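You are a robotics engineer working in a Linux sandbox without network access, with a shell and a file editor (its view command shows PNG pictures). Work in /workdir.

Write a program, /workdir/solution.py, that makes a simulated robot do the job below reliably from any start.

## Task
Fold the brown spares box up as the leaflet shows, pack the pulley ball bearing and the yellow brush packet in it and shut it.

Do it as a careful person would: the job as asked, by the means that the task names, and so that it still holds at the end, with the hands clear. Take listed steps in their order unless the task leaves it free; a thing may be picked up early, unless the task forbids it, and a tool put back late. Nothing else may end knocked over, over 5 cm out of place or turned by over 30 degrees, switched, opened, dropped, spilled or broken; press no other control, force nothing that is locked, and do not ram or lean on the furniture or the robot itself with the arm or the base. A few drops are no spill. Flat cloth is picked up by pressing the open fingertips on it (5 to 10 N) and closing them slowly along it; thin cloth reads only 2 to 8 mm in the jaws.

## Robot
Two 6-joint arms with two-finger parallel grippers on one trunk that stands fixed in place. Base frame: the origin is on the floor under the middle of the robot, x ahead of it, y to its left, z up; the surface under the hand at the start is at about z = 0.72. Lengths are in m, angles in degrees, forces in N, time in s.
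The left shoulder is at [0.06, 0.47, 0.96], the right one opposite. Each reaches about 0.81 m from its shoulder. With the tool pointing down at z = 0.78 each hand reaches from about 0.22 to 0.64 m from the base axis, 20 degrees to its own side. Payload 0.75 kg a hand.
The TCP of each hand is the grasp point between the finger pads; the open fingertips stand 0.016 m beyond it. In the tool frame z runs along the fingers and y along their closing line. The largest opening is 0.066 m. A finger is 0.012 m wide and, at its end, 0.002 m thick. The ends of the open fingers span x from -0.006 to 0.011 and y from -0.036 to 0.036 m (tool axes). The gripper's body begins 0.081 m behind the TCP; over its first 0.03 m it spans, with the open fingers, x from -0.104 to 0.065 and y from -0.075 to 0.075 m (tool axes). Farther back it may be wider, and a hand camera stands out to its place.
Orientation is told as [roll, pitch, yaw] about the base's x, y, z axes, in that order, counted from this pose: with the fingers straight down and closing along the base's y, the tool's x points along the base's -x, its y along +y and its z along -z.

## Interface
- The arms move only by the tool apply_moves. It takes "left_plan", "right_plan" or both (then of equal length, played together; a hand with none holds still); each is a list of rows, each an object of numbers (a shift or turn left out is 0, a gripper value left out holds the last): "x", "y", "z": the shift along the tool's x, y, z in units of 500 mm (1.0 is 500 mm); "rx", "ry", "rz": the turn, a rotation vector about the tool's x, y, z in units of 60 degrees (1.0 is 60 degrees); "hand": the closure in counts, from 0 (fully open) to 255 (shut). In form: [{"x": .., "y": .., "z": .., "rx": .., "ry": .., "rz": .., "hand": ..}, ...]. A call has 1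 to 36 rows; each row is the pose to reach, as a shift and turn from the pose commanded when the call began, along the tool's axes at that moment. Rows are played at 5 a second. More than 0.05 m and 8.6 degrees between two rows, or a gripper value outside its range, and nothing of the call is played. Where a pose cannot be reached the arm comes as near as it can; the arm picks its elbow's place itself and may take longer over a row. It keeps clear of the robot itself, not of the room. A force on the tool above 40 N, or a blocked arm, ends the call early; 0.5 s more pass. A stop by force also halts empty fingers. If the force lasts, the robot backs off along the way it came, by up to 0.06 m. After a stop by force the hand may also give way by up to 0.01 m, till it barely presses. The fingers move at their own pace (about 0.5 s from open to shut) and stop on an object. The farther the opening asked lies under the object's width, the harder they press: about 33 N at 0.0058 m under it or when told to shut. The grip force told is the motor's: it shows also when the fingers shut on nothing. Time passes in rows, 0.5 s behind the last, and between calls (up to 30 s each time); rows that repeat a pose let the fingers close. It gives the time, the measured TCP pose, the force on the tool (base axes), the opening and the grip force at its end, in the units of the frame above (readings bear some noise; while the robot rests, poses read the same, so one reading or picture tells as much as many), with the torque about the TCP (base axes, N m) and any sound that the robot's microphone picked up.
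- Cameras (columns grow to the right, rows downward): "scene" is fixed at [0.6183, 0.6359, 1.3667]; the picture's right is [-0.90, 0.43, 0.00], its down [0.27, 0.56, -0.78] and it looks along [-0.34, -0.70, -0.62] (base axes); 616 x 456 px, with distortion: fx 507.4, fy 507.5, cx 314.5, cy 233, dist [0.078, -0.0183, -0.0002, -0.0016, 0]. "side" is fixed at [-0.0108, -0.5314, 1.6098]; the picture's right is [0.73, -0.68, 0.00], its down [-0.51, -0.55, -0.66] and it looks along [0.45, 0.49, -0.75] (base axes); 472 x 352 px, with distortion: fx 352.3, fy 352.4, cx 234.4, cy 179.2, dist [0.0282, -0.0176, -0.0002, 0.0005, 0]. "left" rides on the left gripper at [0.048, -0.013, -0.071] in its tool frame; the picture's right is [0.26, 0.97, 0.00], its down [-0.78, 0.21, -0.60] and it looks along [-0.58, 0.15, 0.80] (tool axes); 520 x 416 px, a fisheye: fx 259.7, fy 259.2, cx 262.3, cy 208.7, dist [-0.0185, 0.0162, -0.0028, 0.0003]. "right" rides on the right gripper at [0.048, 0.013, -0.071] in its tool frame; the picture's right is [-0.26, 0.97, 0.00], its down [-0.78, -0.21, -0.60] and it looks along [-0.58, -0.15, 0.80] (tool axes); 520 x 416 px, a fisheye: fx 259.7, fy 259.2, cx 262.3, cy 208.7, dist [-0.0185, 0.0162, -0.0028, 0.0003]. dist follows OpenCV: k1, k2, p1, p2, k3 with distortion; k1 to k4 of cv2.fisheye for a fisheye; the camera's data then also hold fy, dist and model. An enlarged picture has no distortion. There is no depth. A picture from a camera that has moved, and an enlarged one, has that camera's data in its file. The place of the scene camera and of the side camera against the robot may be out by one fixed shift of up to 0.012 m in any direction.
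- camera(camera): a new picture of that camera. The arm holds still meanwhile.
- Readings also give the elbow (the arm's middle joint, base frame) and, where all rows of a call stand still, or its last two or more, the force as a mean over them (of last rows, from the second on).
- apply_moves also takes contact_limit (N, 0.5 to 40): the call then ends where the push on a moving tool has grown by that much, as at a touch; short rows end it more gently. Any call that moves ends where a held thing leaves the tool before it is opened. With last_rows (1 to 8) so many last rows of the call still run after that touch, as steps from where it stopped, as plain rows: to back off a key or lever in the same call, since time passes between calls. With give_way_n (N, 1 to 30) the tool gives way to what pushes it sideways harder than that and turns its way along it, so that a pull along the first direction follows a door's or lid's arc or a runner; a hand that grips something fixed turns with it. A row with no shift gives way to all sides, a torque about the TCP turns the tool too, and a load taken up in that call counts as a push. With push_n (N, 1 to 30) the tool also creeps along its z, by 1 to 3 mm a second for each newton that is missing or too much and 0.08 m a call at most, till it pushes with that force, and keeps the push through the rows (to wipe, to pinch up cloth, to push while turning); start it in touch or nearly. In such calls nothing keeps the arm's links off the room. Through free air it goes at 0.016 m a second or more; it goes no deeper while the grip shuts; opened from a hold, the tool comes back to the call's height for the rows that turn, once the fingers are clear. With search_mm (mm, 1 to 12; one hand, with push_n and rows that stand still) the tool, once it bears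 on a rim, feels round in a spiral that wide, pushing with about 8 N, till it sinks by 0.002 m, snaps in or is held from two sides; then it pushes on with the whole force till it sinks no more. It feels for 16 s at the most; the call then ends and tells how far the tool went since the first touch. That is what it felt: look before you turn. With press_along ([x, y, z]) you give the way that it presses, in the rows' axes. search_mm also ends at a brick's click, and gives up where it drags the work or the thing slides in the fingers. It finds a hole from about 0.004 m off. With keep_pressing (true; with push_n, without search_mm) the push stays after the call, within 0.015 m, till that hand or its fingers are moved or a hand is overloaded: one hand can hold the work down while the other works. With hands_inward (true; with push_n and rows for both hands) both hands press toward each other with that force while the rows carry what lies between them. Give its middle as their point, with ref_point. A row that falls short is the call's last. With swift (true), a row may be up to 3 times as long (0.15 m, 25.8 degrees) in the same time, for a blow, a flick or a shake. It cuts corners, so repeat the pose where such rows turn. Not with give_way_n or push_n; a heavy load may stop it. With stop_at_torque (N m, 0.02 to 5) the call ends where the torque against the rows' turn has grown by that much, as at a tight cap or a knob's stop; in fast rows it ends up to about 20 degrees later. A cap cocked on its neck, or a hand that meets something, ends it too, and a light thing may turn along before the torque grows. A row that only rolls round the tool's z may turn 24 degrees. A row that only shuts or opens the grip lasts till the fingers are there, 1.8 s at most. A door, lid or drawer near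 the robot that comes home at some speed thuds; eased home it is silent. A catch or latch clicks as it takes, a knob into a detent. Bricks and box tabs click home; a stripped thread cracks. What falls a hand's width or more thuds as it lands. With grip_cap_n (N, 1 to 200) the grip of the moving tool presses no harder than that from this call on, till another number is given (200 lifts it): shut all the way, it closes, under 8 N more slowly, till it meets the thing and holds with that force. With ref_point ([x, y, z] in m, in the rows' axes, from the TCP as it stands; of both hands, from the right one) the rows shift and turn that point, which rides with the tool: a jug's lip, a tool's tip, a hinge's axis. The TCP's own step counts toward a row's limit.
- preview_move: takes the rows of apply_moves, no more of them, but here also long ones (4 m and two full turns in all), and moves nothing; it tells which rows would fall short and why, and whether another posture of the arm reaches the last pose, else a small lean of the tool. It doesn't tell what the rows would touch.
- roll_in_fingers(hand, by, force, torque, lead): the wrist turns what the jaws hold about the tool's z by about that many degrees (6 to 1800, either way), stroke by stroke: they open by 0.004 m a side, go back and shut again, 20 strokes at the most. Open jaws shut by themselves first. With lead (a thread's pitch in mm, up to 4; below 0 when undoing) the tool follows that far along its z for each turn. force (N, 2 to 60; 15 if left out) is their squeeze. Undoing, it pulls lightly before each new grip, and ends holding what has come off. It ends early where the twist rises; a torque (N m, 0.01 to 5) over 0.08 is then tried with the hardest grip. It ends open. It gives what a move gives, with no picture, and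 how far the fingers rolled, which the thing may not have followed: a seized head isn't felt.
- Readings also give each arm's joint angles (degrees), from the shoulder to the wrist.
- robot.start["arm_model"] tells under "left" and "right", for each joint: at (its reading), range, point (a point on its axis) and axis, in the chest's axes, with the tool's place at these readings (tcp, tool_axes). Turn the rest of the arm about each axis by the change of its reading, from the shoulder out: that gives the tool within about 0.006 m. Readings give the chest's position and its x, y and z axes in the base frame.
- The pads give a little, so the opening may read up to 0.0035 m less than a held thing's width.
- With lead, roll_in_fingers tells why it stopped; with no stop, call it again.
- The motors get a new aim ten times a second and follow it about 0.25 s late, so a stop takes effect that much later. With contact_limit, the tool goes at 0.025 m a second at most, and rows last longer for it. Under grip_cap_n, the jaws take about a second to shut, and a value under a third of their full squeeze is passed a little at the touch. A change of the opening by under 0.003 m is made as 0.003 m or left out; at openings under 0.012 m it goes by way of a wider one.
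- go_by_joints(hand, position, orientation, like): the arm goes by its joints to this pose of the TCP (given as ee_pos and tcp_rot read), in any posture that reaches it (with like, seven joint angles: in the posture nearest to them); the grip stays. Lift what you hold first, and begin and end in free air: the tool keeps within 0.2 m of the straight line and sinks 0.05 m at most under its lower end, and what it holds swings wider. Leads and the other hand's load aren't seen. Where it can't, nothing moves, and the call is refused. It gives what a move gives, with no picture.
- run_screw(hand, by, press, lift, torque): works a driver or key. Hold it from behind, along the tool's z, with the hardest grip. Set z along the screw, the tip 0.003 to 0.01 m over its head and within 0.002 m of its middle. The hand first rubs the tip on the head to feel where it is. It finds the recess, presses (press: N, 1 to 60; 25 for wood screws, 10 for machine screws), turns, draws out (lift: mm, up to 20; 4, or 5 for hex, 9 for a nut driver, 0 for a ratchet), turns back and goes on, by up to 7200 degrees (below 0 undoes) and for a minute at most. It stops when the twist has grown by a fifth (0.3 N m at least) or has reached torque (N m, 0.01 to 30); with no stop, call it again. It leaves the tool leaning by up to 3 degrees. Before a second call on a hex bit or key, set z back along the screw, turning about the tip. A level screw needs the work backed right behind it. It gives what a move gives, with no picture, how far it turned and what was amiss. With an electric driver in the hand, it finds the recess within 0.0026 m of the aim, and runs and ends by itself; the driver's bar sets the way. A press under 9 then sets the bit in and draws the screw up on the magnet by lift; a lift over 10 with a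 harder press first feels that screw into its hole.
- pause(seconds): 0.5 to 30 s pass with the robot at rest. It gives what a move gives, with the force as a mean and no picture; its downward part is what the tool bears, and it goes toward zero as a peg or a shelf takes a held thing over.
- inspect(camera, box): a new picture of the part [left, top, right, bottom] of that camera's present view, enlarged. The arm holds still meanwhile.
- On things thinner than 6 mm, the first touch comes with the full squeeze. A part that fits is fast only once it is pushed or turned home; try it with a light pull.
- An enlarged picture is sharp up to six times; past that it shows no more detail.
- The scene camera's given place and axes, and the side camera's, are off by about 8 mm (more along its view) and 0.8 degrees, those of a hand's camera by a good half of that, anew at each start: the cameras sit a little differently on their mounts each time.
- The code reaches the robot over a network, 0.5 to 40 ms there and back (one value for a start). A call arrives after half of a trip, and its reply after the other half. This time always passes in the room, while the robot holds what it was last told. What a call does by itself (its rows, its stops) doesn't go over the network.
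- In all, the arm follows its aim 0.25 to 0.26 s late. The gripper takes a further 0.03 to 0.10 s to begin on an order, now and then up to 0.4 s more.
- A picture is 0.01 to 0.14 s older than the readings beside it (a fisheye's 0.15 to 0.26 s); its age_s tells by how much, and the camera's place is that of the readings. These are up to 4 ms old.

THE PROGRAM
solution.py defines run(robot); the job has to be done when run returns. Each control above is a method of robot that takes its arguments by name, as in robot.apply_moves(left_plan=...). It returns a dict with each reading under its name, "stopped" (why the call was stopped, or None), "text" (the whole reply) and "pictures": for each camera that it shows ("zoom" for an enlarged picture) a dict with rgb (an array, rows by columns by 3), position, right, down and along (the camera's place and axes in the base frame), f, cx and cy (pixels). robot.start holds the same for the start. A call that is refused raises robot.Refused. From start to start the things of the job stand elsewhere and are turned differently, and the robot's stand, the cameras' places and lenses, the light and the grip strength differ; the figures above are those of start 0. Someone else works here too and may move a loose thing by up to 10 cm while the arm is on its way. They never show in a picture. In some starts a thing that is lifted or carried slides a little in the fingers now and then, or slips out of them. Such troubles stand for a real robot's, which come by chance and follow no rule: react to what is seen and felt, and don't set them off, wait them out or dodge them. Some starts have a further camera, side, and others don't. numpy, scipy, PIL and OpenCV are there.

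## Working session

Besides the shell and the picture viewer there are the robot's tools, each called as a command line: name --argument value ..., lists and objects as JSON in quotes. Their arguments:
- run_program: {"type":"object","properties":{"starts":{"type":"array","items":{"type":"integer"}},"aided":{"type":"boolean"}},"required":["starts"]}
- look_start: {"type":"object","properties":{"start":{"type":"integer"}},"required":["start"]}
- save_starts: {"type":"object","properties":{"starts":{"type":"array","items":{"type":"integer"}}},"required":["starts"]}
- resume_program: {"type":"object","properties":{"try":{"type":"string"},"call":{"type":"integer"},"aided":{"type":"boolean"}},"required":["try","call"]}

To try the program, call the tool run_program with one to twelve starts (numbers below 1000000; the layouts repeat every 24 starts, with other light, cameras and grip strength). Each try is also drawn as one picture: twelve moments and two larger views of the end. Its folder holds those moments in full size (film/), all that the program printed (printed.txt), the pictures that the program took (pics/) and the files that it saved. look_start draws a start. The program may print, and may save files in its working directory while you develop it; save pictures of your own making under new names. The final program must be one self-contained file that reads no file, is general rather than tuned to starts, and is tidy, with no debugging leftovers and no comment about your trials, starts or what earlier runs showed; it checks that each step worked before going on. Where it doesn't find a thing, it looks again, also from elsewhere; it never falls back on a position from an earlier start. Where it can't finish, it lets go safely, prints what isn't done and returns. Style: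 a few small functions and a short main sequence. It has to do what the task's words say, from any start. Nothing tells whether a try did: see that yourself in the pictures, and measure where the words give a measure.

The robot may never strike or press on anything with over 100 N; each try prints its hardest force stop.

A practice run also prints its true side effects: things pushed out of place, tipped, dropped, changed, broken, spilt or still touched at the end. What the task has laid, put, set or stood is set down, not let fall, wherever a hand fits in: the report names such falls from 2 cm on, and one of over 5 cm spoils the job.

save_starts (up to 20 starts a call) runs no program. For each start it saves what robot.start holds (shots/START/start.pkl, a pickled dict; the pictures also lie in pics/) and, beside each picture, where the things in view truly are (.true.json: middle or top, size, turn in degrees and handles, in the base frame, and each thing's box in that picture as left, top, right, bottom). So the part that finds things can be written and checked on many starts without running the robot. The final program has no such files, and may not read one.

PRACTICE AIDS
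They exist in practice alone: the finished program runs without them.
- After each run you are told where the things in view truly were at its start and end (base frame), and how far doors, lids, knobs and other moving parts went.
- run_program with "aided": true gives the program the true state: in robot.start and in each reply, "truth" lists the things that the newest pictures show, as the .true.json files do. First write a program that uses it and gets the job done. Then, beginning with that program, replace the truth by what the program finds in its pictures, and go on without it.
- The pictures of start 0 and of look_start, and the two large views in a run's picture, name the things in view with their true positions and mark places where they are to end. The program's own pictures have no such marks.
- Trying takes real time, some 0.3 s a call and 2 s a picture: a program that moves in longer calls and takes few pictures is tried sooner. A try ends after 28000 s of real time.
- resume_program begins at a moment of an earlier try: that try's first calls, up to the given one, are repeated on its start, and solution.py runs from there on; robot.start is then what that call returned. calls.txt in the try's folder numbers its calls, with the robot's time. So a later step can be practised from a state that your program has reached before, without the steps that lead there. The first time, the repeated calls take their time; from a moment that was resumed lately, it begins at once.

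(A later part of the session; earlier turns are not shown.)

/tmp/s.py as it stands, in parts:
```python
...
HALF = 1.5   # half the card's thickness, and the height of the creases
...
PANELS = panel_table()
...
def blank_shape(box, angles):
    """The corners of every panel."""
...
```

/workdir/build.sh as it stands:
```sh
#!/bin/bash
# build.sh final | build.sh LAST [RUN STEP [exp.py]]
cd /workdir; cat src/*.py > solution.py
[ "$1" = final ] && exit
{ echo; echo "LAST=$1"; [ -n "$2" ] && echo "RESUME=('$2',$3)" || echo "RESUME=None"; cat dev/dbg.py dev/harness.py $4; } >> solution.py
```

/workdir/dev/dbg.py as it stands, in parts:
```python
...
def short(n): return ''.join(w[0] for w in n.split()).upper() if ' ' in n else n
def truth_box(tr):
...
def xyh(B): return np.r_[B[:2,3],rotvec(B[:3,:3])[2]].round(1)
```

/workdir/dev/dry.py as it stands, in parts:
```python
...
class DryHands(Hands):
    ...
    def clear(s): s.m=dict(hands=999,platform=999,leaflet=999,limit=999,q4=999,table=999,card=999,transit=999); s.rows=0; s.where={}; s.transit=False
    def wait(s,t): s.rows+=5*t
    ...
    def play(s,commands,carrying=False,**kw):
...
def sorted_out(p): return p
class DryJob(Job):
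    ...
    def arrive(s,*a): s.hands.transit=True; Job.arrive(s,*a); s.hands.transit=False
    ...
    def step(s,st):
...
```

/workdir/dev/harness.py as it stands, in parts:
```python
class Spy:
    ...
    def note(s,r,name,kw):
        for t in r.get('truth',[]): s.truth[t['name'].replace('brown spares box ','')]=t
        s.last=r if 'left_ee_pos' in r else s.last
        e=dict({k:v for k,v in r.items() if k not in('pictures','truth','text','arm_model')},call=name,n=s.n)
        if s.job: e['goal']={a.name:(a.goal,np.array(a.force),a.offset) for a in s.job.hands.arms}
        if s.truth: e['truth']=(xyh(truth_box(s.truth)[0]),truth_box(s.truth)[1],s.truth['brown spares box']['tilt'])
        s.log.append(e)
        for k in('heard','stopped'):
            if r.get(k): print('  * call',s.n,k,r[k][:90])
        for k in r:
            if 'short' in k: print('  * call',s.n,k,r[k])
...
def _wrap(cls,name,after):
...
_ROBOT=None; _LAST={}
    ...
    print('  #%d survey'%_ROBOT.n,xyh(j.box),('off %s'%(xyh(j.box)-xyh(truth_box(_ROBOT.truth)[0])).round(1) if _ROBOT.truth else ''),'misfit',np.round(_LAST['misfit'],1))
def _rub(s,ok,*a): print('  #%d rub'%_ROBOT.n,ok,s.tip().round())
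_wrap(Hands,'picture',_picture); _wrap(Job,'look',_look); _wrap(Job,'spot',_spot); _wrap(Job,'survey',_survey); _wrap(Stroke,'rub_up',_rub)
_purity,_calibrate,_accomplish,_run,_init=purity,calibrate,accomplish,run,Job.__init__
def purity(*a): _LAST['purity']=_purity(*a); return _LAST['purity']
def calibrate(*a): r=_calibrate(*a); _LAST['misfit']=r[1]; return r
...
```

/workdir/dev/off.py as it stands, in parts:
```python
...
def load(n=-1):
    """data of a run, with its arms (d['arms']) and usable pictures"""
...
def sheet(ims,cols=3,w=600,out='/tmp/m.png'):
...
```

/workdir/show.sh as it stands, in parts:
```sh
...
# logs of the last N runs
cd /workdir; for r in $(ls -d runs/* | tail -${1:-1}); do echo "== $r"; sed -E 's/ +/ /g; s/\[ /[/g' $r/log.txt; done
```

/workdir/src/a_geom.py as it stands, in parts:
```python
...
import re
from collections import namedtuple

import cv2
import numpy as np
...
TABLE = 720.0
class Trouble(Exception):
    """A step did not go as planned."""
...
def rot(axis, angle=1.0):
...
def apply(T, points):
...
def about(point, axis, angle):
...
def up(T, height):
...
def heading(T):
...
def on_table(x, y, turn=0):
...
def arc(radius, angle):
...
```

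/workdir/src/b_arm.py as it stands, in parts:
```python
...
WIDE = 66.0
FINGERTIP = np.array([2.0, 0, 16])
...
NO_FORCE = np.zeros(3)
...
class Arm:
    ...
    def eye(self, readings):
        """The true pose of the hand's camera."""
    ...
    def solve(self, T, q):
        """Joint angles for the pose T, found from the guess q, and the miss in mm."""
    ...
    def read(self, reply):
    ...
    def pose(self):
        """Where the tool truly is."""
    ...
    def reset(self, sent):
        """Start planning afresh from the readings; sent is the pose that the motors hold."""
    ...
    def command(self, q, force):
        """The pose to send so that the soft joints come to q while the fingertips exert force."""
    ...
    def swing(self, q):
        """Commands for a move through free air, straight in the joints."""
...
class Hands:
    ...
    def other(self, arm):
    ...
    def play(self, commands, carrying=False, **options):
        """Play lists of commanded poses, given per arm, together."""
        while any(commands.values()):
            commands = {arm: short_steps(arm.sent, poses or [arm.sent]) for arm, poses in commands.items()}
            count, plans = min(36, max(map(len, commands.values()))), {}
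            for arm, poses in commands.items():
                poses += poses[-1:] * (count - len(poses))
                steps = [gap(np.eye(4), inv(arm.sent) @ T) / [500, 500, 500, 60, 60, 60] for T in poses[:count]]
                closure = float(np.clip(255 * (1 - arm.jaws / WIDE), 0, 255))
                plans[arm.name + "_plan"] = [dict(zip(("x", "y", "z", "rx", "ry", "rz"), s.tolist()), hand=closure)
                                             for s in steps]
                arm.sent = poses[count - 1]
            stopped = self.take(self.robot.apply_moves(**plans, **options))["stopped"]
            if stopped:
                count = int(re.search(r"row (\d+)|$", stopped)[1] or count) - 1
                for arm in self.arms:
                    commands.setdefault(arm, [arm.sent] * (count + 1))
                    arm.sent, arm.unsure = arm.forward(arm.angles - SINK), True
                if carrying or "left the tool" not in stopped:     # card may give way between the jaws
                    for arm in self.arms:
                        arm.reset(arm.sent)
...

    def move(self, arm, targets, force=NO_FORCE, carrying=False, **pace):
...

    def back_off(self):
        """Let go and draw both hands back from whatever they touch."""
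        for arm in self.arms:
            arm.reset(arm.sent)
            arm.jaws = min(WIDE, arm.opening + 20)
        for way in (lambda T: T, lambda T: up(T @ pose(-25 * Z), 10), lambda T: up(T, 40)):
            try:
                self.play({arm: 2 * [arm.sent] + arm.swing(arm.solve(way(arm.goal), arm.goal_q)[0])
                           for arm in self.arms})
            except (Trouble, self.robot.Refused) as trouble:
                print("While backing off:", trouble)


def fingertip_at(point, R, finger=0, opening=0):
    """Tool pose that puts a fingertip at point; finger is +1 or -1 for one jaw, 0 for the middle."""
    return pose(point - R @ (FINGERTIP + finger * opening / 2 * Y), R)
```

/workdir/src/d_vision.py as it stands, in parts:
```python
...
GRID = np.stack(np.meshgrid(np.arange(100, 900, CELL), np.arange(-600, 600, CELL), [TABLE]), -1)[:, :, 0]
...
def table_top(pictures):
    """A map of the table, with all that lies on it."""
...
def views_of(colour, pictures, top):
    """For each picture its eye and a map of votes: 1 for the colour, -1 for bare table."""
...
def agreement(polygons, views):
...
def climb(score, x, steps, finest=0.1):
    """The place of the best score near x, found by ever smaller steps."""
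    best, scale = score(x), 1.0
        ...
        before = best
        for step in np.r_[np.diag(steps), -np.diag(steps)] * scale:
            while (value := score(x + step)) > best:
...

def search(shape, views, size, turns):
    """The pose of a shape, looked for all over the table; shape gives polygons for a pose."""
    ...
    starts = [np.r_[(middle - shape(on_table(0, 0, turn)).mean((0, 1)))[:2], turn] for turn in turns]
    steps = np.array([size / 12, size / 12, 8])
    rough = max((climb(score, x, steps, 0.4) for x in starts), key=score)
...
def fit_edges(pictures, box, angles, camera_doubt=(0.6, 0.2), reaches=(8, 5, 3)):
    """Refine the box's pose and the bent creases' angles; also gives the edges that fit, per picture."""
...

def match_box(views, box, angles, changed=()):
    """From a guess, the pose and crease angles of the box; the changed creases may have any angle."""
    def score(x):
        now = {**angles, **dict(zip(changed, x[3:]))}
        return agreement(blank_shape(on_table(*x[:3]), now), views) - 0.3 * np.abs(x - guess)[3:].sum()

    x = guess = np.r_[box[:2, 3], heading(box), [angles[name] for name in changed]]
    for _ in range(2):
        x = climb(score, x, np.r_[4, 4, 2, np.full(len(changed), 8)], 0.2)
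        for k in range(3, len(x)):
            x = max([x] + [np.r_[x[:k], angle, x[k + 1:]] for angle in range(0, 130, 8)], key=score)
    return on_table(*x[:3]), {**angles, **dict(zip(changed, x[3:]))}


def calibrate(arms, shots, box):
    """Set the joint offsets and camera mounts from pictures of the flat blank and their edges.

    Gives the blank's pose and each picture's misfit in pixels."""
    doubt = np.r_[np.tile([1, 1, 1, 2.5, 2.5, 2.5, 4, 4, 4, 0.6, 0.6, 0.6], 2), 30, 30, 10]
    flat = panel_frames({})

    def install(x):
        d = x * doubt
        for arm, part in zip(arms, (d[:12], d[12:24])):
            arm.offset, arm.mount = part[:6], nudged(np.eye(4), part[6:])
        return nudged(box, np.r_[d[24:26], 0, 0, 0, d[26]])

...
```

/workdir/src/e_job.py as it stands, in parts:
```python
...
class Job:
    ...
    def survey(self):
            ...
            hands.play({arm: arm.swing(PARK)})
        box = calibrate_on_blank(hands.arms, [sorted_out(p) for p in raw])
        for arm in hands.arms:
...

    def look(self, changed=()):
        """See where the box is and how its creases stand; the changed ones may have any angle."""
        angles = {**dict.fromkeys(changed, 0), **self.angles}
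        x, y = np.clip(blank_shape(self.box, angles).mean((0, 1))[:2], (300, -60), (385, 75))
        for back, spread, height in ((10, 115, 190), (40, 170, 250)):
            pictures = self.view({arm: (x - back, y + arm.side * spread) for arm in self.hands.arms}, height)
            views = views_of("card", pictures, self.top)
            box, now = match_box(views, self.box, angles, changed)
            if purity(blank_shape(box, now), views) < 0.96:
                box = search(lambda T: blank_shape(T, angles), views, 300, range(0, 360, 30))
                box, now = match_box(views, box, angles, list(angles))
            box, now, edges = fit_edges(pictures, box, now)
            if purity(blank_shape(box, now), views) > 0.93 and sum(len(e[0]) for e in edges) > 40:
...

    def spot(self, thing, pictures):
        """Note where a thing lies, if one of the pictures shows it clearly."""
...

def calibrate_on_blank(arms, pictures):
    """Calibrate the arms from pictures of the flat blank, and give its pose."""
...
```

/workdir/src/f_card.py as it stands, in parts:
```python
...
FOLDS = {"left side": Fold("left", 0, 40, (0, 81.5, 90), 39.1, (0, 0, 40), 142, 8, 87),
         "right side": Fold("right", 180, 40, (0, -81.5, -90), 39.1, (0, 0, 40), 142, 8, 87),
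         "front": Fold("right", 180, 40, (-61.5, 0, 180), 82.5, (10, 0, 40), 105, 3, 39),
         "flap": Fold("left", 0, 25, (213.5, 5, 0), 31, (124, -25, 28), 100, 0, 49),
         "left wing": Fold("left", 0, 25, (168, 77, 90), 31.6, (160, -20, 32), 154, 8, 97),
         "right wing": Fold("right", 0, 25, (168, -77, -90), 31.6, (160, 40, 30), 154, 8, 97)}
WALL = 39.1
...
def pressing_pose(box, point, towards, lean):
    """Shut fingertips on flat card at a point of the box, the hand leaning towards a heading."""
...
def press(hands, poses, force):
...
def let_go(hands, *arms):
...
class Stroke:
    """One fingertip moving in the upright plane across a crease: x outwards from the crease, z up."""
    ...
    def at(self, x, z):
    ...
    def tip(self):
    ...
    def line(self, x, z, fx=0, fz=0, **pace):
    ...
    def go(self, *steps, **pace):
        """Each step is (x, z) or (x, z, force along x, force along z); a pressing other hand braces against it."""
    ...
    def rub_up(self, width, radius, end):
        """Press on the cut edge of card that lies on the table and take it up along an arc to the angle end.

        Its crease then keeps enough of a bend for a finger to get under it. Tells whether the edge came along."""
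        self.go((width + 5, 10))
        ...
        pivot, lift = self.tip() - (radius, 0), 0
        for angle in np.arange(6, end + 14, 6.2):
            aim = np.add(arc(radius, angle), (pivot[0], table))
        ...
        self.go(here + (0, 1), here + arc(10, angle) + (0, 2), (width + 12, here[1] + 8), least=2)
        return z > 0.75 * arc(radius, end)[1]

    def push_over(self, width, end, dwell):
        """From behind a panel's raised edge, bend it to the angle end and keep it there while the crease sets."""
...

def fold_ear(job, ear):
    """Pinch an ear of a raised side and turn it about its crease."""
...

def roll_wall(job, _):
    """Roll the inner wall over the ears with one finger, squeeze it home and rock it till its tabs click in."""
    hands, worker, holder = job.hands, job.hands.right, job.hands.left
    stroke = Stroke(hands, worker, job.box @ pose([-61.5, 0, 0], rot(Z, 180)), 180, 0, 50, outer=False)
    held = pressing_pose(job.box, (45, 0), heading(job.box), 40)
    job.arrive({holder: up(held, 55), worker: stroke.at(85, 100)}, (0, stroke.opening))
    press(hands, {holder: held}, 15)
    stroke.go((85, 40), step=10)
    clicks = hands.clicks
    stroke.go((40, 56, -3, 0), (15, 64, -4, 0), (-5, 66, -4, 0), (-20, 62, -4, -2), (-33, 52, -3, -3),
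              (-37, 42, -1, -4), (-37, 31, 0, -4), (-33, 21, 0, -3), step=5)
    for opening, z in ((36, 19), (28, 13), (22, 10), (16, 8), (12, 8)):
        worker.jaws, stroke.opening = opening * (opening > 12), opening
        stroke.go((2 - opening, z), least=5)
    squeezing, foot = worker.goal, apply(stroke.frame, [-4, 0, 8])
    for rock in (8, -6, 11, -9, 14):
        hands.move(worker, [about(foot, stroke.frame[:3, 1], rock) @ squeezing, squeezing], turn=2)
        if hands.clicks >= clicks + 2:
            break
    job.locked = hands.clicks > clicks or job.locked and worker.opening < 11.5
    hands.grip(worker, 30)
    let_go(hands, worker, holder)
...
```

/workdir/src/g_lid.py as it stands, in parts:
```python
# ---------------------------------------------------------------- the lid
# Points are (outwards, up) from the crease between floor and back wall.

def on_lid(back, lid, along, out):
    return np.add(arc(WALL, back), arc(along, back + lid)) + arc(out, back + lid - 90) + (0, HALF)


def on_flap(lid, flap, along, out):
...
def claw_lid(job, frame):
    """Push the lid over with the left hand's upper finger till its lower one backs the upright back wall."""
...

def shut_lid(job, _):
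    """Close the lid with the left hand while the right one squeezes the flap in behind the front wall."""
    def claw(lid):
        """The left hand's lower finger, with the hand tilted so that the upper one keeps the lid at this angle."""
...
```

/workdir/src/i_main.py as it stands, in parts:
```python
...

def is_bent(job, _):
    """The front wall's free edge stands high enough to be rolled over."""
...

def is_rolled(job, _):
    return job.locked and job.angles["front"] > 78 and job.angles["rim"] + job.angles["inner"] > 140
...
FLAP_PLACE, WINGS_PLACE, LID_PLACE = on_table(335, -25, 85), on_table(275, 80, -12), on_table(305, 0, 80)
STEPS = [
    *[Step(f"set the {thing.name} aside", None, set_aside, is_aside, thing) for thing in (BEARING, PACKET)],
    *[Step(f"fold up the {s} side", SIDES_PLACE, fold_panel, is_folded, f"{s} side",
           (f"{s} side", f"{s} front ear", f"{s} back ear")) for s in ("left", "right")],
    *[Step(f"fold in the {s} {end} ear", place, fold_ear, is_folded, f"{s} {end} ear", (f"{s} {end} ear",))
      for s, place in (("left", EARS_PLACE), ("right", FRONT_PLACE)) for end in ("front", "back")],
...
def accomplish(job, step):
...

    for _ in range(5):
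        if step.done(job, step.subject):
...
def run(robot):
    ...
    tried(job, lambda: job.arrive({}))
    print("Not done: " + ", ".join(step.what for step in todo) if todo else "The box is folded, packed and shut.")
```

View /workdir/runs/057_start3/film.png

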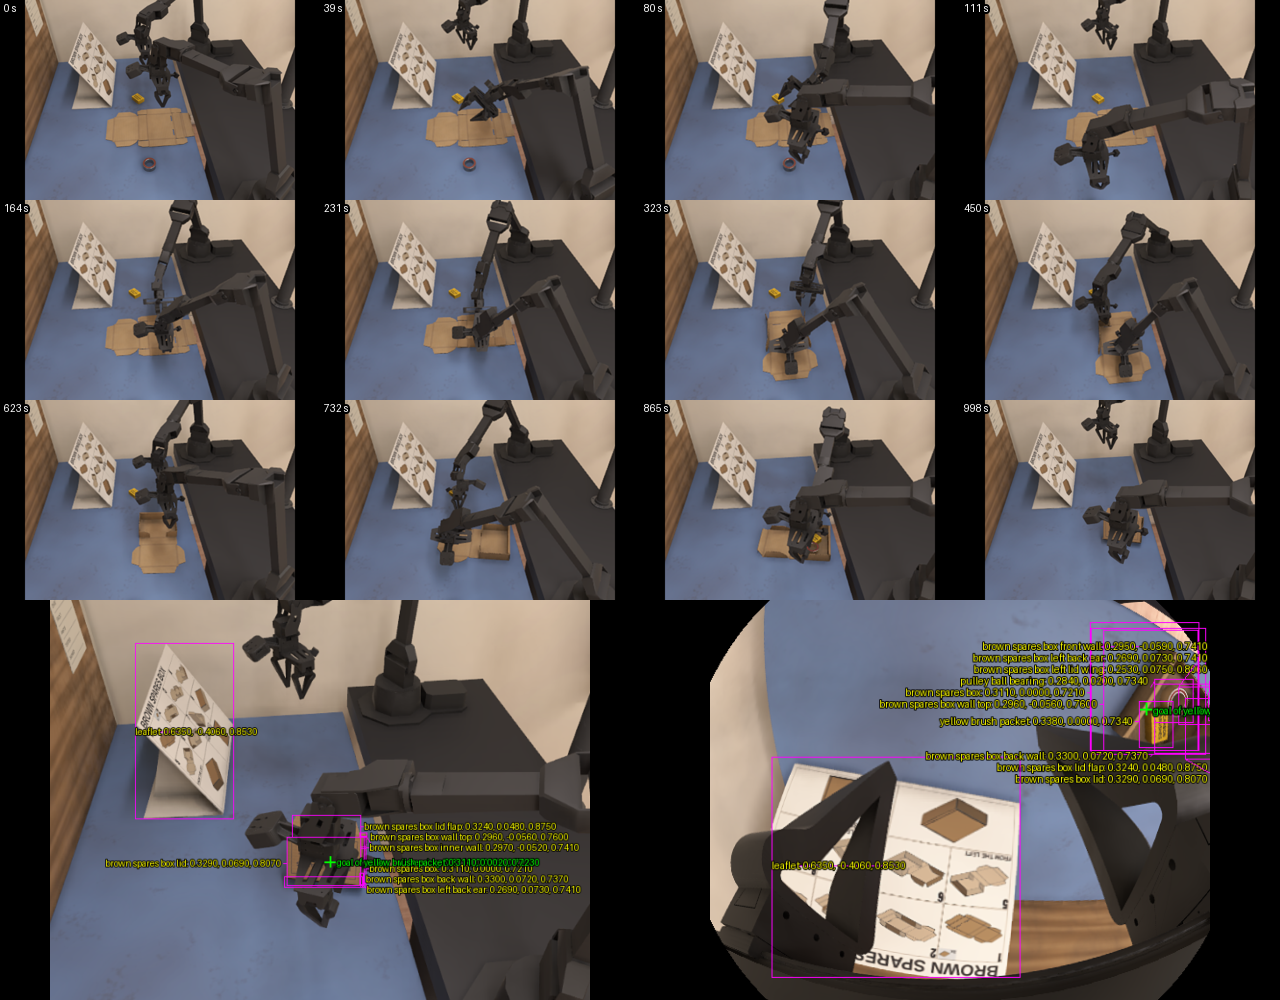

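```bash
cd /workdir
cat > /tmp/a.py <<'E'
exec(open('/workdir/dev/off.py').read())
d=load('057_start14'); P=[]
for a in d['arms'].values(): a.offset=np.zeros(6); a.mount=np.eye(4)
pictures=[sorted_out(p) for p in d['pics'][:14]]
views=views_of("card", pictures, table_top(pictures))
box=search(lambda T: blank_shape(T, {}), views, 300, range(0, 360, 30)); print(xyh(box))
shots=[]
for picture, view in zip(pictures, views):
    seeming = match_box([view], box, {})[0]
    [edges] = fit_edges([picture], seeming, {}, camera_doubt=(12, 4), reaches=(16, 10, 6, 3))[2]
    print(xyh(seeming),len(edges[0]),round(purity(blank_shape(seeming, {}), [view]),2),picture['card'].sum(),picture['yellow'].sum(),picture['table'].sum(),picture['white'].sum())
def lab(p):
    im=np.zeros(GRID.shape[:2]+(3,),'u1'); im[p['table']]=(0,0,200); im[p['card']]=(200,120,0); im[p['yellow']]=(255,255,0); im[p['white']]=255; return im.transpose(1,0,2)[::-1,::-1]
sheet([d['pics'][k]['rgb'] for k in(0,3,8)]+[lab(pictures[k]) for k in(0,3,8)],3,420)
E
python /tmp/a.py
```

```text
[349.5 -36.8 -21.5]
[329.5   1.2 -28.5] 50 0.81 21993 996 38204 27412
[368.5 -30.8 -23. ] 142 0.93 20601 1 24893 15903
[347.5 -10.8 -20.5] 105 0.77 25807 684 23234 19671
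[359.5  -3.8 -22.5] 29 0.74 4826 0 32482 2020
[353.5 -27.8 -24.5] 135 0.83 19669 1 17635 2746
[377.5 -43.8 -18. ] 113 0.99 11891 5 64956 3471
[363.5 -54.8 -23.5] 131 0.97 20335 1232 64381 22951
[340.5 -51.8 -22.5] 117 0.95 20141 9 60966 3505
[356.5 -45.8 -21.5] 137 1.0 13603 0 48462 542
[338.5 -42.8 -19.5] 94 0.98 12355 1 53864 8791
[345.5 -38.8 -20.5] 150 0.99 11463 821 28681 1833
[349.5 -29.8 -21. ] 122 0.99 15454 2 16907 10010
[350.5 -37.8 -20.5] 105 0.99 25824 22 31268 21969
[355.5 -54.8 -21.5] 56 0.99 12685 0 88598 3175
```

View /tmp/m.png

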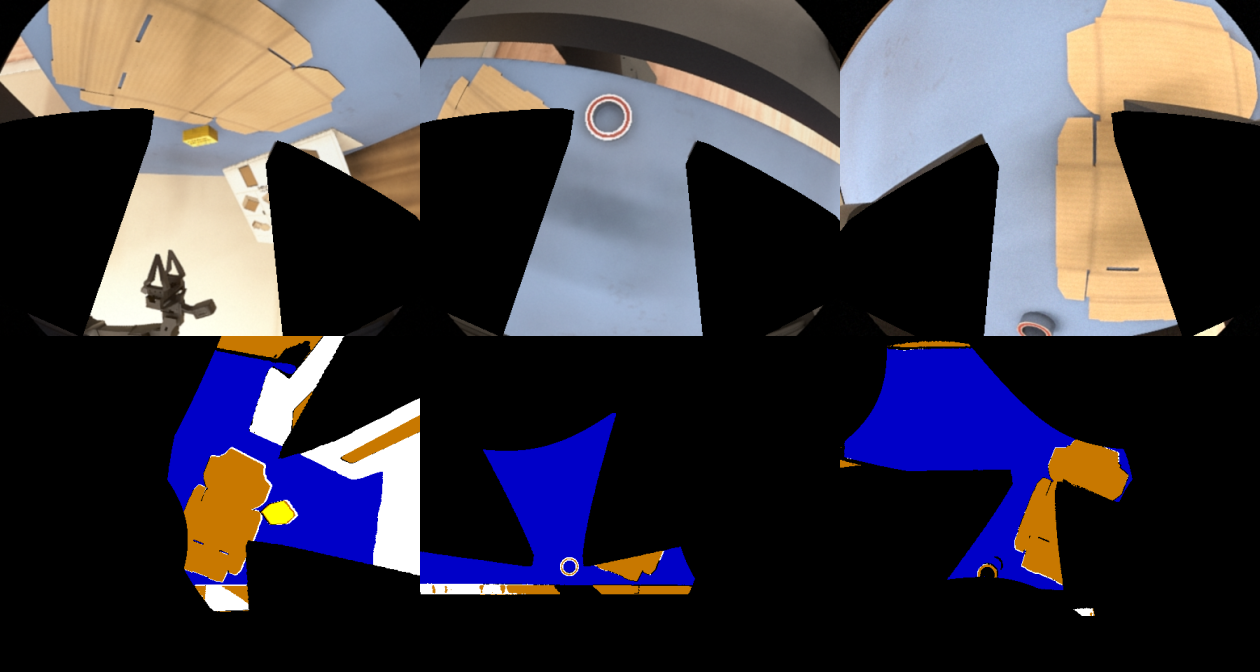

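```bash
cd /workdir; python - <<'E'
s=open('src/e_job.py').read()
a=s.index('def calibrate_on_blank'); 
s=s[:a]+'''def calibrate_on_blank(arms, raw):
    """Calibrate the arms from pictures of the flat blank, and give its pose; each round brings in more pictures."""
    for _ in range(3):
        pictures = [sorted_out(p) for p in raw]
        views, shots = views_of("card", pictures, table_top(pictures)), []
        box = search(lambda T: blank_shape(T, {}), views, 300, range(0, 360, 30))
        for picture, view in zip(pictures, views):
            seeming = match_box([view], box, {})[0]
            [edges] = fit_edges([picture], seeming, {}, camera_doubt=(12, 4), reaches=(16, 10, 6, 3))[2]
            if len(edges[0]) > 40 and purity(blank_shape(seeming, {}), [view]) > 0.85:
                shots.append((picture, edges))
        while shots:
            box, misfits = calibrate(arms, shots, box)
            if max(misfits) < 1.5:
                break
            del shots[np.argmax(misfits)]
    if any(sum(p["arm"] is arm for p, _ in shots) < 4 for arm in arms):
        raise Trouble("the flat blank is not to be seen")
    return box


'''
s=s.replace("calibrate_on_blank(hands.arms, [sorted_out(p) for p in raw])","calibrate_on_blank(hands.arms, raw)")
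a=s.index('    def look('); b=s.index('    def spot(')
s=s[:a]+'''    def look(self, changed=()):
        """See where the box is and how its creases stand; the changed ones may have any angle."""
        angles = {**dict.fromkeys(changed, 0), **self.angles}
        x, y = np.clip(blank_shape(self.box, angles).mean((0, 1))[:2], (300, -60), (385, 75))
        for back, spread, height in ((10, 115, 190), (40, 170, 250)):
            pictures = self.view({arm: (x - back, y + arm.side * spread) for arm in self.hands.arms}, height)
            if seen := see_box(pictures, self.top, self.box, angles, changed):
                self.box, self.angles = seen
                return
        raise Trouble("the box is not to be seen")

'''+s[b:]
open('src/e_job.py','w').write(s)
s=open('src/d_vision.py').read()
a=s.index('def match_box'); b=s.index('def calibrate(')
s=s[:a]+'''def match_box(views, box, angles, changed=()):
    """From a guess, the pose and crease angles of the box; the changed creases may have any angle."""
    def score(x):
        now = {**angles, **dict(zip(changed, x[3:]))}
        return agreement(blank_shape(on_table(*x[:3]), now), views) - 0.3 * np.abs(x - guess)[3:].sum()

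    guess = np.r_[box[:2, 3], heading(box), [angles[name] for name in changed]]
    steps = np.diag(np.r_[4, 4, 2, np.full(len(changed), 8)])
    steps = np.r_[steps, np.diff(steps[3:], axis=0)]       # one crease up and the next down
    starts = [np.r_[guess[:3], bends] for bends in product(range(0, 120, 18), repeat=len(changed))]
    x = max((climb(score, x, steps, 0.2) for x in [guess] + sorted(starts, key=score)[-2:]), key=score)
    return on_table(*x[:3]), {**angles, **dict(zip(changed, x[3:]))}


def see_box(pictures, top, box, angles, changed):
    """The box's pose and crease angles, or None if no shape fits the pictures."""
    views = views_of("card", pictures, top)
    for lost in (False, True):
        if lost:
            box = search(lambda T: blank_shape(T, angles), views, 300, heading(box) + np.arange(-60, 61, 30))
        found, now, edges = fit_edges(pictures, *match_box(views, box, angles, changed))
        if purity(blank_shape(found, now), views) > 0.95 and sum(len(e[0]) for e in edges) > 40:
            return found, now


'''+s[b:]
s=s.replace("for step in np.r_[np.diag(steps), -np.diag(steps)] * scale:","for step in np.r_[steps, -steps] * scale:")
s=s.replace("steps = np.array([size / 12, size / 12, 8])","steps = np.diag([size / 12, size / 12, 8])")
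s=s.replace('found by ever smaller steps."""','found by ever smaller steps along the rows of steps."""')
open('src/d_vision.py','w').write(s)
s=open('src/a_geom.py').read()
s=s.replace("from collections import namedtuple\n","from collections import namedtuple\nfrom itertools import product\n")
open('src/a_geom.py','w').write(s)
E
cat > dev/tcal.py <<'E'
exec(open('/workdir/dev/off.py').read())
_c=calibrate; M=[]
def calibrate(*a): r=_c(*a); M.append(r[1]); return r
for r in sys.argv[1:]:
    d=load(r); arms=list(d['arms'].values()); M.clear()
    for a in arms: a.offset=np.zeros(6); a.mount=np.eye(4)
    t=time.process_time()
    try: box=calibrate_on_blank(arms,d['pics'][:14])
    except Trouble as e: print(r,e); continue
    print(r,(xyh(box)-xyh(truth_box(d['pics'][0]['truth'])[0])).round(1),[len(m) for m in M],np.round(max(M[-1]),1),'%.0fs'%(time.process_time()-t),*[a.offset.round(1) for a in arms])
E
cat > dev/tlook.py <<'E'
exec(open('/workdir/dev/off.py').read())
# tlook.py MINSTEP runs...: every look again, from a nominal guess
NOM={8:dict(front=39),9:dict(front=89,rim=80,inner=99),10:dict(flap=49),15:dict(back=30,lid=23),16:dict(back=88,lid=92,flap=86)}
rng=np.random.default_rng(0); steps=eval(sys.argv[1])
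for r in sys.argv[2:]:
    d=load(r); P=d['pics'][14:]; marks=sorted((m['n'],k) for k,m in d['marks'].items() if k!='end')
    off=xyh(d['marks'][0]['job']['box'])-xyh(truth_box(d['pics'][0]['truth'])[0])
    for p,q in zip(P,P[1:]):
        if q['n']-p['n']!=2: continue
        k=max(k for n,k in marks if n<p['n'])
        if k not in steps: continue
        B,A=truth_box(p['truth']); ch=STEPS[k].creases; ang={n:a for n,a in A.items() if abs(a)>1 or n in ch}
        if max([A[n] for n in ch]+[0])<3: continue
        ang.update(dict.fromkeys(ch,0)); ang.update(NOM.get(k,{ch[0]:89} if ch else {}))
        t=time.process_time(); pics=[sorted_out(p),sorted_out(q)]
        res=see_box(pics,d['maps'][0],on_table(*(xyh(B)+off+rng.normal(0,1,3)*(3,3,1.5))),ang,ch)
        if not res: print(r,p['n'],'NONE'); continue
        print(r[4:],p['n'],(xyh(res[0])-xyh(B)-off).round(1),' '.join('%s=%.0f(%.0f)'%(short(n),a,A[n]) for n,a in res[1].items() if n in ch or abs(a-A[n])>4),'%.2f'%purity(blank_shape(*res),views_of('card',pics,d['maps'][0])),'%.1fs'%(time.process_time()-t))
E
python dev/tcal.py 057_start14 057_start21 057_start3 057_start1 056_start19 056_start7 & python dev/tlook.py "(2,3,8,9,15,16)" 057_start3 057_start1 057_start21 > /tmp/l.txt; wait; cat /tmp/l.txt
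```

```text
057_start14 [3.8 0.  0.7] [10, 14, 14] 0.5 6s [-1.8 -0.1 -0.4  4.   0.8 -2.1] [ 0.4  0.2 -0.5 -0.5 -1.4 -0.7]
057_start21 [0.8 4.5 0.3] [11, 14, 14] 0.5 6s [ 0.1  0.3  0.1 -3.   0.8  0.5] [-0.6 -0.2 -0.2  3.3 -1.3 -2.4]
057_start3 [-3.1 -0.9  0.2] [12, 13, 13] 0.5 5s [ 0.6  0.   0.1 -1.9  0.3 -0.3] [ 1.   0.3 -0.3 -3.4  0.9  2.4]
057_start1 [1.2 1.4 0.4] [14, 14, 14] 0.5 6s [-0.   0.4 -0.7 -0.1  0.9 -1.9] [-0.8 -0.2 -0.4  3.2 -0.1  1.3]
056_start19 [-0.6 -2.7 -0.7] [14, 13, 14, 14] 0.6 6s [-0.   0.2 -0.3  1.2 -0.3 -1. ] [ 1.   0.1 -0.  -4.   0.9 -2.1]
056_start7 [-3.4 -2.8 -0.4] [13, 13, 13] 0.5 6s [ 1.1  0.2 -0.1 -1.3 -0.4 -2.6] [-0.7  0.1  0.1 -0.   2.6  1.1]
start3 105 [-0.3  0.7 -0.1] LS=13(12) LFE=-4(0) LBE=2(0) 0.99 0.3s
start3 128 [ 1.2 -0.8  0. ] LS=81(86) LFE=-8(-12) LBE=-14(-12) 0.99 0.3s
start3 152 [ 0.4  1.3 -0.4] RS=83(86) RFE=-10(-12) RBE=-10(-12) 0.99 0.3s
start3 265 [0.4 0.4 0.1] front=42(36) rim=0(19) inner=5(2) 1.00 0.3s
start3 289 [ 0.   0.1 -0.5] front=88(89) rim=64(80) inner=100(99) 0.99 0.4s
start3 450 [ 0.   0.6 -0.2] back=38(38) lid=14(16) 0.99 0.3s
start3 490 [-0.7  0.4 -0.2] back=51(52) lid=54(52) flap=26(14) 0.98 0.4s
start3 495 [-0.2  0.8  0.2] back=51(52) lid=45(52) flap=86(14) 0.99 0.4s
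start1 103 [ 1.3 -0.4 -0.8] LS=82(84) LFE=-4(-5) LBE=-4(-5) 0.99 0.3s
start1 128 [ 1.1  0.6 -0.7] RS=8(7) RFE=-2(0) RBE=0(0) 0.99 0.3s
start1 151 [ 1.2 -0.1 -0.6] RS=82(84) RFE=-0(-6) RBE=-2(-6) 0.99 0.3s
start1 261 [-0.2 -0.5 -0.2] front=37(35) rim=5(4) inner=13(20) 0.99 0.3s
start1 287 [-0.3  0.  -0.4] front=56(51) rim=-17(14) inner=98(71) 0.99 0.4s
start1 304 [ 0.4  0.  -0.2] front=38(40) rim=34(20) inner=59(71) 1.00 0.4s
start1 321 [ 0.2 -0.1  0. ] front=43(40) rim=10(20) inner=80(71) 1.00 0.3s
start1 338 [-0.2  0.3 -0.8] front=36(40) rim=39(20) inner=50(71) 0.99 0.4s
start1 355 [ 0.4  0.8 -0.1] front=47(40) rim=-37(20) inner=115(71) 0.99 0.4s
start21 92 [ 1.4 -0.4  0.5] LS=9(10) LFE=-2(0) LBE=0(1) 0.99 0.3s
start21 115 [1.3 0.4 0.4] LS=83(85) LFE=-0(-8) LBE=-8(-9) 0.99 0.3s
start21 138 [ 1.2 -0.2  0.6] RS=85(86) RFE=0(-12) RBE=-12(-12) 0.99 0.3s
start21 254 [0.8 0.3 0. ] front=1(0) rim=16(10) inner=22(32) 1.00 0.3s
start21 280 [0.8 0.3 0. ] front=2(1) rim=13(11) inner=27(32) 1.00 0.3s
start21 308 [0.4 0.2 0.5] front=1(1) rim=35(11) inner=4(32) 1.00 0.3s
start21 334 [ 1.   0.2 -0.1] front=-0(1) rim=39(11) inner=-0(32) 1.00 0.4s
start21 360 [ 0.8 -0.1 -0.4] front=3(1) rim=4(11) inner=35(32) 1.00 0.4s
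```

```bash
cd /workdir; python - <<'E'
s=open('src/f_card.py').read()
def cut(s,a,b,new): i=s.index(a); j=s.index(b,i); return s[:i]+new+s[j:]
s=s.replace('''        Its crease then keeps enough of a bend for a finger to get under it. Tells whether the edge came along."""''','''        Its crease then keeps enough of a bend for a finger to get under it."""''')
s=s.replace("for angle in np.arange(6, end + 14, 6.2):","for angle in np.arange(6, end + 10, 6.2):")
s=s.replace("        return z > 0.75 * arc(radius, end)[1]\n","")
s=cut(s,"    def push_over(","def fold_ear(",'''    def push_over(self, width, radius, end, dwell):
        """From behind a panel's raised edge, bend it to the angle end and keep it there while the crease sets."""
        def behind(angle):
            reach = np.interp(angle, (10, 45), (width, radius))
            x, z = np.subtract(arc(reach, angle), arc(9, max(90 - self.lean, angle))) + arc(HALF, angle - 90)
            return x, max(z + HALF, 6 if angle < 90 else 0)

        angles = np.linspace(800 / width, end, int(end * width / 250))
        self.go((width + 3, 6), step=5)
        self.go(*[(*behind(a), *np.add(arc(min(4, 180 / radius), a + 90), arc(-3 * (a < 55), a))) for a in angles])
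        self.hands.wait(dwell)
        self.go(*[behind(a) for a in angles[::-2] if a > 30], (width + 10, 25), (width + 20, 70))


def edge_height(job, name):
    """How high the free edge of a panel stands; the front wall ends in the inner wall."""
    return blank_shape(np.eye(4), job.angles)[list(PANELS).index(name.replace("front", "inner")), :, 2].max()


def fold_panel(job, name):
    """Hold the blank down with one hand; with the other, lift a flat panel's edge or bend a lifted panel over."""
    hands, fold, angle = job.hands, FOLDS[name], job.angles.get(name, 0)
    worker = getattr(hands, fold.worker)
    holder = hands.other(worker)
    frame = job.box @ pose([*fold.crease[:2], 0], rot(Z, fold.crease[2]))
    flat = edge_height(job, name) < 8 + fold.width / 15
    stroke = Stroke(hands, worker, frame, fold.spin, *((15, 40) if flat else (fold.lean, 50)))
    held = pressing_pose(job.box, fold.hold[:2], heading(frame) + 180, fold.hold[2])
    job.arrive({holder: up(held, 55), worker: stroke.at(fold.width + 20, 60)}, (0, stroke.opening))
    press(hands, {holder: held}, 20)
    if flat:
        stroke.rub_up(fold.width, *((fold.width - WALL, 54) if name == "front" else (fold.width, 38)))
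    else:
        bend = min(168, fold.bend + (fold.rest - angle) / 0.6) if angle > fold.rest - 20 else fold.bend
        stroke.go((fold.width + 12, 22))
        stroke.push_over(fold.width, min(fold.width, 66), bend, fold.dwell)
    let_go(hands, holder)
    job.angles[name] = 15 if flat else fold.rest


''')
s=cut(s,"def roll_wall(","    squeezing, foot",'''def roll_wall(job, _):
    """Roll the inner wall over the ears, squeeze it home and rock it till its tabs click in.

    One finger leads the inner wall round while the other backs the front wall."""
    hands, worker, holder = job.hands, job.hands.right, job.hands.left
    frame, clicks = job.box @ pose([-61.5, 0, 0], rot(Z, 180)), job.hands.clicks

    def leading(lean, opening):
        return Stroke(hands, worker, frame, 180, lean, opening, outer=False)

    held = pressing_pose(job.box, (45, 0), heading(job.box), 40)
    job.arrive({holder: up(held, 55), worker: leading(20, 40).at(95, 90)}, (0, 40))
    press(hands, {holder: held}, 15)
    for lean, worker.jaws, *step in (
            (20, 40, 85, 32), (30, 40, 50, 45, -2, 1), (40, 40, 20, 58, -3, 0), (45, 40, -5, 63, -5, 0),
            (45, 40, -20, 57, -5, -3), (38, 36, -25, 50, -4, -5), (27, 33, -26, 42, -3, -6), (15, 29, -24, 34, -2, -6),
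            (5, 24, -20, 26, -1, -5), (0, 19, -16, 18, 0, -3), (0, 15, -13, 10)):
        leading(lean, worker.jaws).go(step, step=6, turn=4, least=4)
    worker.jaws = 0
    leading(0, 12).go((-10, 8), least=5)
''')
s=s.replace("apply(stroke.frame, [-4, 0, 8])","apply(frame, [-4, 0, 8])").replace("about(foot, stroke.frame[:3, 1], rock)","about(foot, frame[:3, 1], rock)")
open('src/f_card.py','w').write(s)

s=open('src/g_lid.py').read()
s=s[:s.index("def shut_lid(")]+'''def claw(hands, frame, lid):
    """The left hand's lower finger, with the hand tilted so that the upper one keeps the lid at an angle."""
    c, s = arc(1, lid)
    return Stroke(hands, hands.left, frame, 0, np.degrees(np.arccos((3 * c - 13.6 * s - 2.5) / WIDE)) - lid, WIDE)


def claw_height(hands):
    return apply(hands.left.pose, FINGERTIP - WIDE / 2 * Y)[2] - TABLE


def tuck_flap(job, frame):
    """Squeeze the springy flap towards the clawing left hand and lead it down behind the front wall."""
    hands, flap = job.hands, np.clip(job.angles["flap"], 40, 75)
    left, right = hands.left, hands.right
    hook, extra = Stroke(hands, right, frame, 0, -35, 0), 0
    hands.move(right, right.goal @ pose(-60 * Z))
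    right.jaws = 0
    hands.move(right, [hook.at(-170, 125), hook.at(*on_flap(57, flap, 30, 25))])
    hands.play({right: hook.line(*on_flap(57, flap, 26, 4), step=6), left: claw(hands, frame, 57).line(*BACKING)})
    for lid, flap in ((57, flap + 12), (57, max(76, flap + 15)), (58, 91), (59, 104), (65, 104), (70, 104), (74.5, 104)):
        point, backer = on_flap(lid, flap, 26, 4), claw(hands, frame, lid)
        for _ in range(3):
            fx, fz = arc((flap - 30) / 12 / np.sin(np.radians(flap)) + extra, lid - 90)
            hands.play({right: hook.line(*point, fx, fz, least=4), left: backer.line(*BACKING, -fx, least=4)})
            short = point[0] - BACKING[0] - (hook.tip() - backer.tip())[0]
            extra += np.clip(short / 4, -1.5, 1.5)
            if abs(short) < 1.5:
                break
    hands.play({left: claw(hands, frame, 80).line(*BACKING, -fx, -6, least=5)})
    if claw_height(hands) > 56:
        raise Trouble("the flap has not gone in behind the front wall")
    hands.play({right: right.line([hook.at(*point + (-4, 2)), hook.at(*point + (-30, 30))], least=3),
                left: claw(hands, frame, 80).line(*BACKING, -1, -5, least=4)})


def shut_lid(job, _):
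    """Close the lid with the left hand, tuck its flap in with the right one, and press it flush."""
    hands, frame = job.hands, job.box @ pose([61.5, 0, 0])
    claw_lid(job, frame)
    tuck_flap(job, frame)
    for lid, force in ((85, 7), (89, 9), (92, 12)):
        presser = claw(hands, frame, lid)
        hands.play({hands.left: presser.line(*BACKING, -1, -force, least=4)})
        if claw_height(hands) < WALL + 3.5:
            break
    hands.wait(3)
    hands.move(hands.left, hands.left.goal, least=3)
    hands.play({hands.left: presser.line(9, 35, step=3) + presser.line(12, 90)})
    job.angles.update(back=88, lid=92, flap=86)


'''
s=s.replace('''back wall.

def on_lid''','''back wall.

BACKING = 3, 27      # where a finger backs the upright back wall


def on_lid''')
open('src/g_lid.py','w').write(s)

s=open('src/b_arm.py').read()
s=cut(s,"    def back_off(","def fingertip_at",'''    def back_off(self):
        """Stop pushing, let go and draw both hands back from whatever they touch."""
        for arm in self.arms:
            arm.reset(arm.sent)
        for wider, back, lift in ((0, 0, 0), (20, 0, 0), (0, 25, 10), (0, 0, 40)):
            commands = {}
            for arm in self.arms:
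                arm.jaws = min(WIDE, arm.jaws + wider * (arm.jaws > 0.6))
                q = arm.solve(up(arm.goal @ pose(-back * Z), lift), arm.goal_q)[0]
                commands[arm] = arm.swing(q) + 2 * [arm.command(q, NO_FORCE)]
            try:
                self.play(commands)
            except (Trouble, self.robot.Refused) as trouble:
                print("While backing off:", trouble)


''')
open('src/b_arm.py','w').write(s)
s=open('src/i_main.py').read()
s=cut(s,"def is_bent(","def is_rolled",'''def is_bent(job, name):
    return job.angles.get(name, 0) > 22 and edge_height(job, name) > 45


''')
s=s.replace("for _ in range(5):","for _ in range(7):")
open('src/i_main.py','w').write(s)
s=open('dev/harness.py').read()
s=s.replace("def _rub(s,ok,*a): print('  #%d rub'%_ROBOT.n,ok,s.tip().round())\n","").replace("; _wrap(Stroke,'rub_up',_rub)","")
s=s.replace("print('  * call',s.n,k,r[k][:90])","print('  * call',s.n,k,r[k][11:75] if k=='stopped' else r[k])")
s=s.replace("def purity(*a)","import builtins\ndef print(*a,**k): builtins.print(*[str(x)[:60] if a[0] in('Trouble:','While backing off:') else x for x in a],**k)\ndef purity(*a)")
open('dev/harness.py','w').write(s)
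E
cat dev/dry.py | head -70
```

```text
exec(open('/workdir/dev/off.py').read()); exec(open('/workdir/dev/clear.py').read())
_cmd=Arm.command
def _c(self,q,force):
    T=_cmd(self,q,force); return (q.copy(),T)
Arm.command=_c
LEAFS=((435,-228,-73),(500,-220,-80),(550,-210,-93),(585,-50,-85),(590,-115,-94),(615,10,-90),(600,60,-46))
LEAF=[inv(on_table(*c)) for c in LEAFS]
def leaflet(P):
    out=[]
    for T in LEAF:
        p=apply(T,P); out.append(np.sqrt(np.maximum(-p[:,0],0)**2+np.maximum((0.36*p[:,2]-p[:,1])*.94,0)**2+np.maximum(p[:,2]-265,0)**2).min())
    return min(out)
class DryHands(Hands):
    def __init__(s,job):
        st=start(3); s.job=job; s.left,s.right=s.arms=Arm(st,'left'),Arm(st,'right'); s.clear(); s.every=3; s.clicks=0; s.held=1.7
        for a in s.arms: a.angles=PARK.copy(); a.reset(None); a.sent=(PARK,None); a.unsure=False
    def clear(s): s.m=dict(hands=999,platform=999,leaflet=999,limit=999,q4=999,table=999,card=999,transit=999); s.rows=0; s.where={}; s.transit=False
    def wait(s,t): s.rows+=5*t
    def picture(s,arm): s.rows+=4
    def low(s,k,v,a):
        if v<s.m[k]: s.m[k]=v; s.where[k]=(a.name[0],round(s.rows/5),a.forward(a.angles)[:3,3].round().tolist())
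    def play(s,commands,carrying=False,**kw):
        if not any(commands.values()): return
        n=max(map(len,commands.values())); s.rows+=n+3; s.clicks+=1
        for i in sorted(set(range(0,n,s.every))|{n-1}):
            for a,c in commands.items():
                if c: a.sent=c[min(i,len(c)-1)]; a.angles=a.sent[0]; a.opening=a.jaws or s.held
            C=[cloud(a,a.angles,a.jaws) for a in s.arms]; A=[np.vstack(c) for c in C]
            s.low('hands',dist(A[0][::2],A[1][::2]),s.left); card=card_cloud(s.job.box,s.job.angles) if s.job.angles else []
            for a,P,c in zip(s.arms,A,C):
                if a not in commands: continue
                s.low('platform',platform(P),a); s.low('leaflet',leaflet(P),a); s.low('limit',margin(a,a.angles),a)
                s.low('table',c[1][:,2].min()-720,a); s.low('card',dist(card,c[1]),a)
                if s.transit: s.low('transit',dist(card,c[0]),a)
                if a.goal[2,3]<760: s.low('q4',abs(a.angles[4]),a)
def sorted_out(p): return p
class DryJob(Job):
    def __init__(s,box,bearing=(393,183),packet=(416,-233,-55),leaves=LEAFS[1:]):
        s.box=on_table(*box); s.angles={}; s.hands=DryHands(s); s.locked=False; s.things={BEARING:on_table(*bearing),PACKET:on_table(*packet)}
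        s.top=GRID[...,0]>200; s.room=distance_to(filled(np.array([apply(on_table(*c),[[0,0,0],[400,0,0],[400,300,0],[0,300,0]]) for c in leaves])))
    def arrive(s,*a): s.hands.transit=True; Job.arrive(s,*a); s.hands.transit=False
    def look(s,changed=()):
        s.angles={**dict.fromkeys(changed,-10),**s.angles}
        x,y=np.clip(blank_shape(s.box,s.angles).mean((0,1))[:2],(300,-60),(385,75)); s.view({a:(x-10,y+a.side*115) for a in s.hands.arms})
    def spot(s,*a): return True
    def run(s,tag,f,*a):
        h=s.hands; h.clear(); t=time.process_time()
        try: f(*a); e=''
        except Trouble as x: e='!! '+str(x)
        print('%-28s'%tag,' '.join('%s=%.0f'%kv for kv in h.m.items()),'t=%.0f'%(h.rows/5),{k:v for k,v in h.where.items() if h.m[k]<dict(limit=4,q4=12,table=10).get(k,10)} or '',e)
    def step(s,st):
        s.hands.held=st.subject.width if isinstance(st.subject,Thing) else 1.7
        if st.done(s,st.subject): return
        if st.place is not None and apart(s.box,st.place)>18: s.run('  bring',bring_box,s,st.place)
        def go():
            st.act(s,st.subject)
            if st.subject=='front': s.angles.update(rim=14,inner=14)
            s.find(st.subject) if isinstance(st.subject,Thing) else s.look(st.creases)
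        s.run(st.what,go)
Stroke.tip=lambda s: apply(inv(s.frame)@s.arm.goal,FINGERTIP+s.finger*s.opening/2*Y)[::2]
```

```bash
cd /workdir; cat > /tmp/a.py <<'E'
exec(open('/workdir/dev/dry.py').read())
claw_height=lambda h: 40
j=DryJob((335,20,90)); j.angles={n:89 for n in PANELS if 'side' in n or 'ear' in n}
for k in (8,8,9): j.step(STEPS[k])
j.box=LID_PLACE; j.angles.update({'left wing':97,'right wing':97,'flap':49,'back':35,'lid':18}); j.step(STEPS[16])
E
python /tmp/a.py; ./build.sh 9 057_start21 8
```

```text
fold up the front wall       hands=53 platform=70 leaflet=47 limit=28 q4=26 table=18 card=41 transit=35 t=34  
fold up the front wall       hands=44 platform=70 leaflet=14 limit=28 q4=26 table=18 card=41 transit=38 t=34  
roll the inner wall in       hands=35 platform=70 leaflet=20 limit=21 q4=28 table=18 card=33 transit=39 t=40  
shut the lid                 hands=56 platform=35 leaflet=58 limit=31 q4=22 table=38 card=1 transit=36 t=62 {'card': ('l', 40, [316.0, 50.0, 781.0])} 
```

```bash
cd /workdir; cat > dev/summ.py <<'E'
import sys,glob,re
# summ.py RUN: one line per start, then whatever looks odd
for r in sorted(glob.glob('/workdir/runs/%s_*'%sys.argv[1])):
    L=[re.sub(r' +',' ',l.strip()).replace('[ ','[') for l in open(r+'/log.txt')]; out=[]; odd=[]; k='s'
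    for l in L:
        if l.startswith('STEP'): k=l.split()[1]; out.append('|%s@%s'%(k,l.split()[-2]))
        elif ' look ' in l:
            a=re.sub(r'.*pur \S+','',l).split(); key={'2':'LS','3':'RS','4':'LFE','5':'LBE','6':'RFE','7':'RBE','8':'front|rim|inner','9':'front|rim|inner','10':'flap','11':'RW','12':'LW','15':'back|lid','16':'back|lid|flap'}.get(k,'-')
            v='/'.join(re.sub(r'.*\((.*)\)|.*=(.*)',lambda m:m[1] or m[2],x) for x in a if re.match('(%s)='%key,x))
            if v: out.append(v)
            off=re.search(r'off \[(.*?)\]',l)
            if off and max(abs(float(x)) for x in off[1].split())>7: odd.append(l)
        elif 'click' in l: out.append('c'*l.count('click'))
        elif 'left the tool' in l and k in('9','16') or ' spot ' in l and 'NO' not in l or 'survey' in l or l.startswith('Trouble: stopped'): pass
        elif l.startswith('calls') or l.startswith('The box is'): out.append(l[:30])
        else: odd.append(k+': '+l[:150])
    print('==',r[14:],' '.join(out)); [print('   ',l) for l in odd]
E
./build.sh 99
```

```text
(no output)
```

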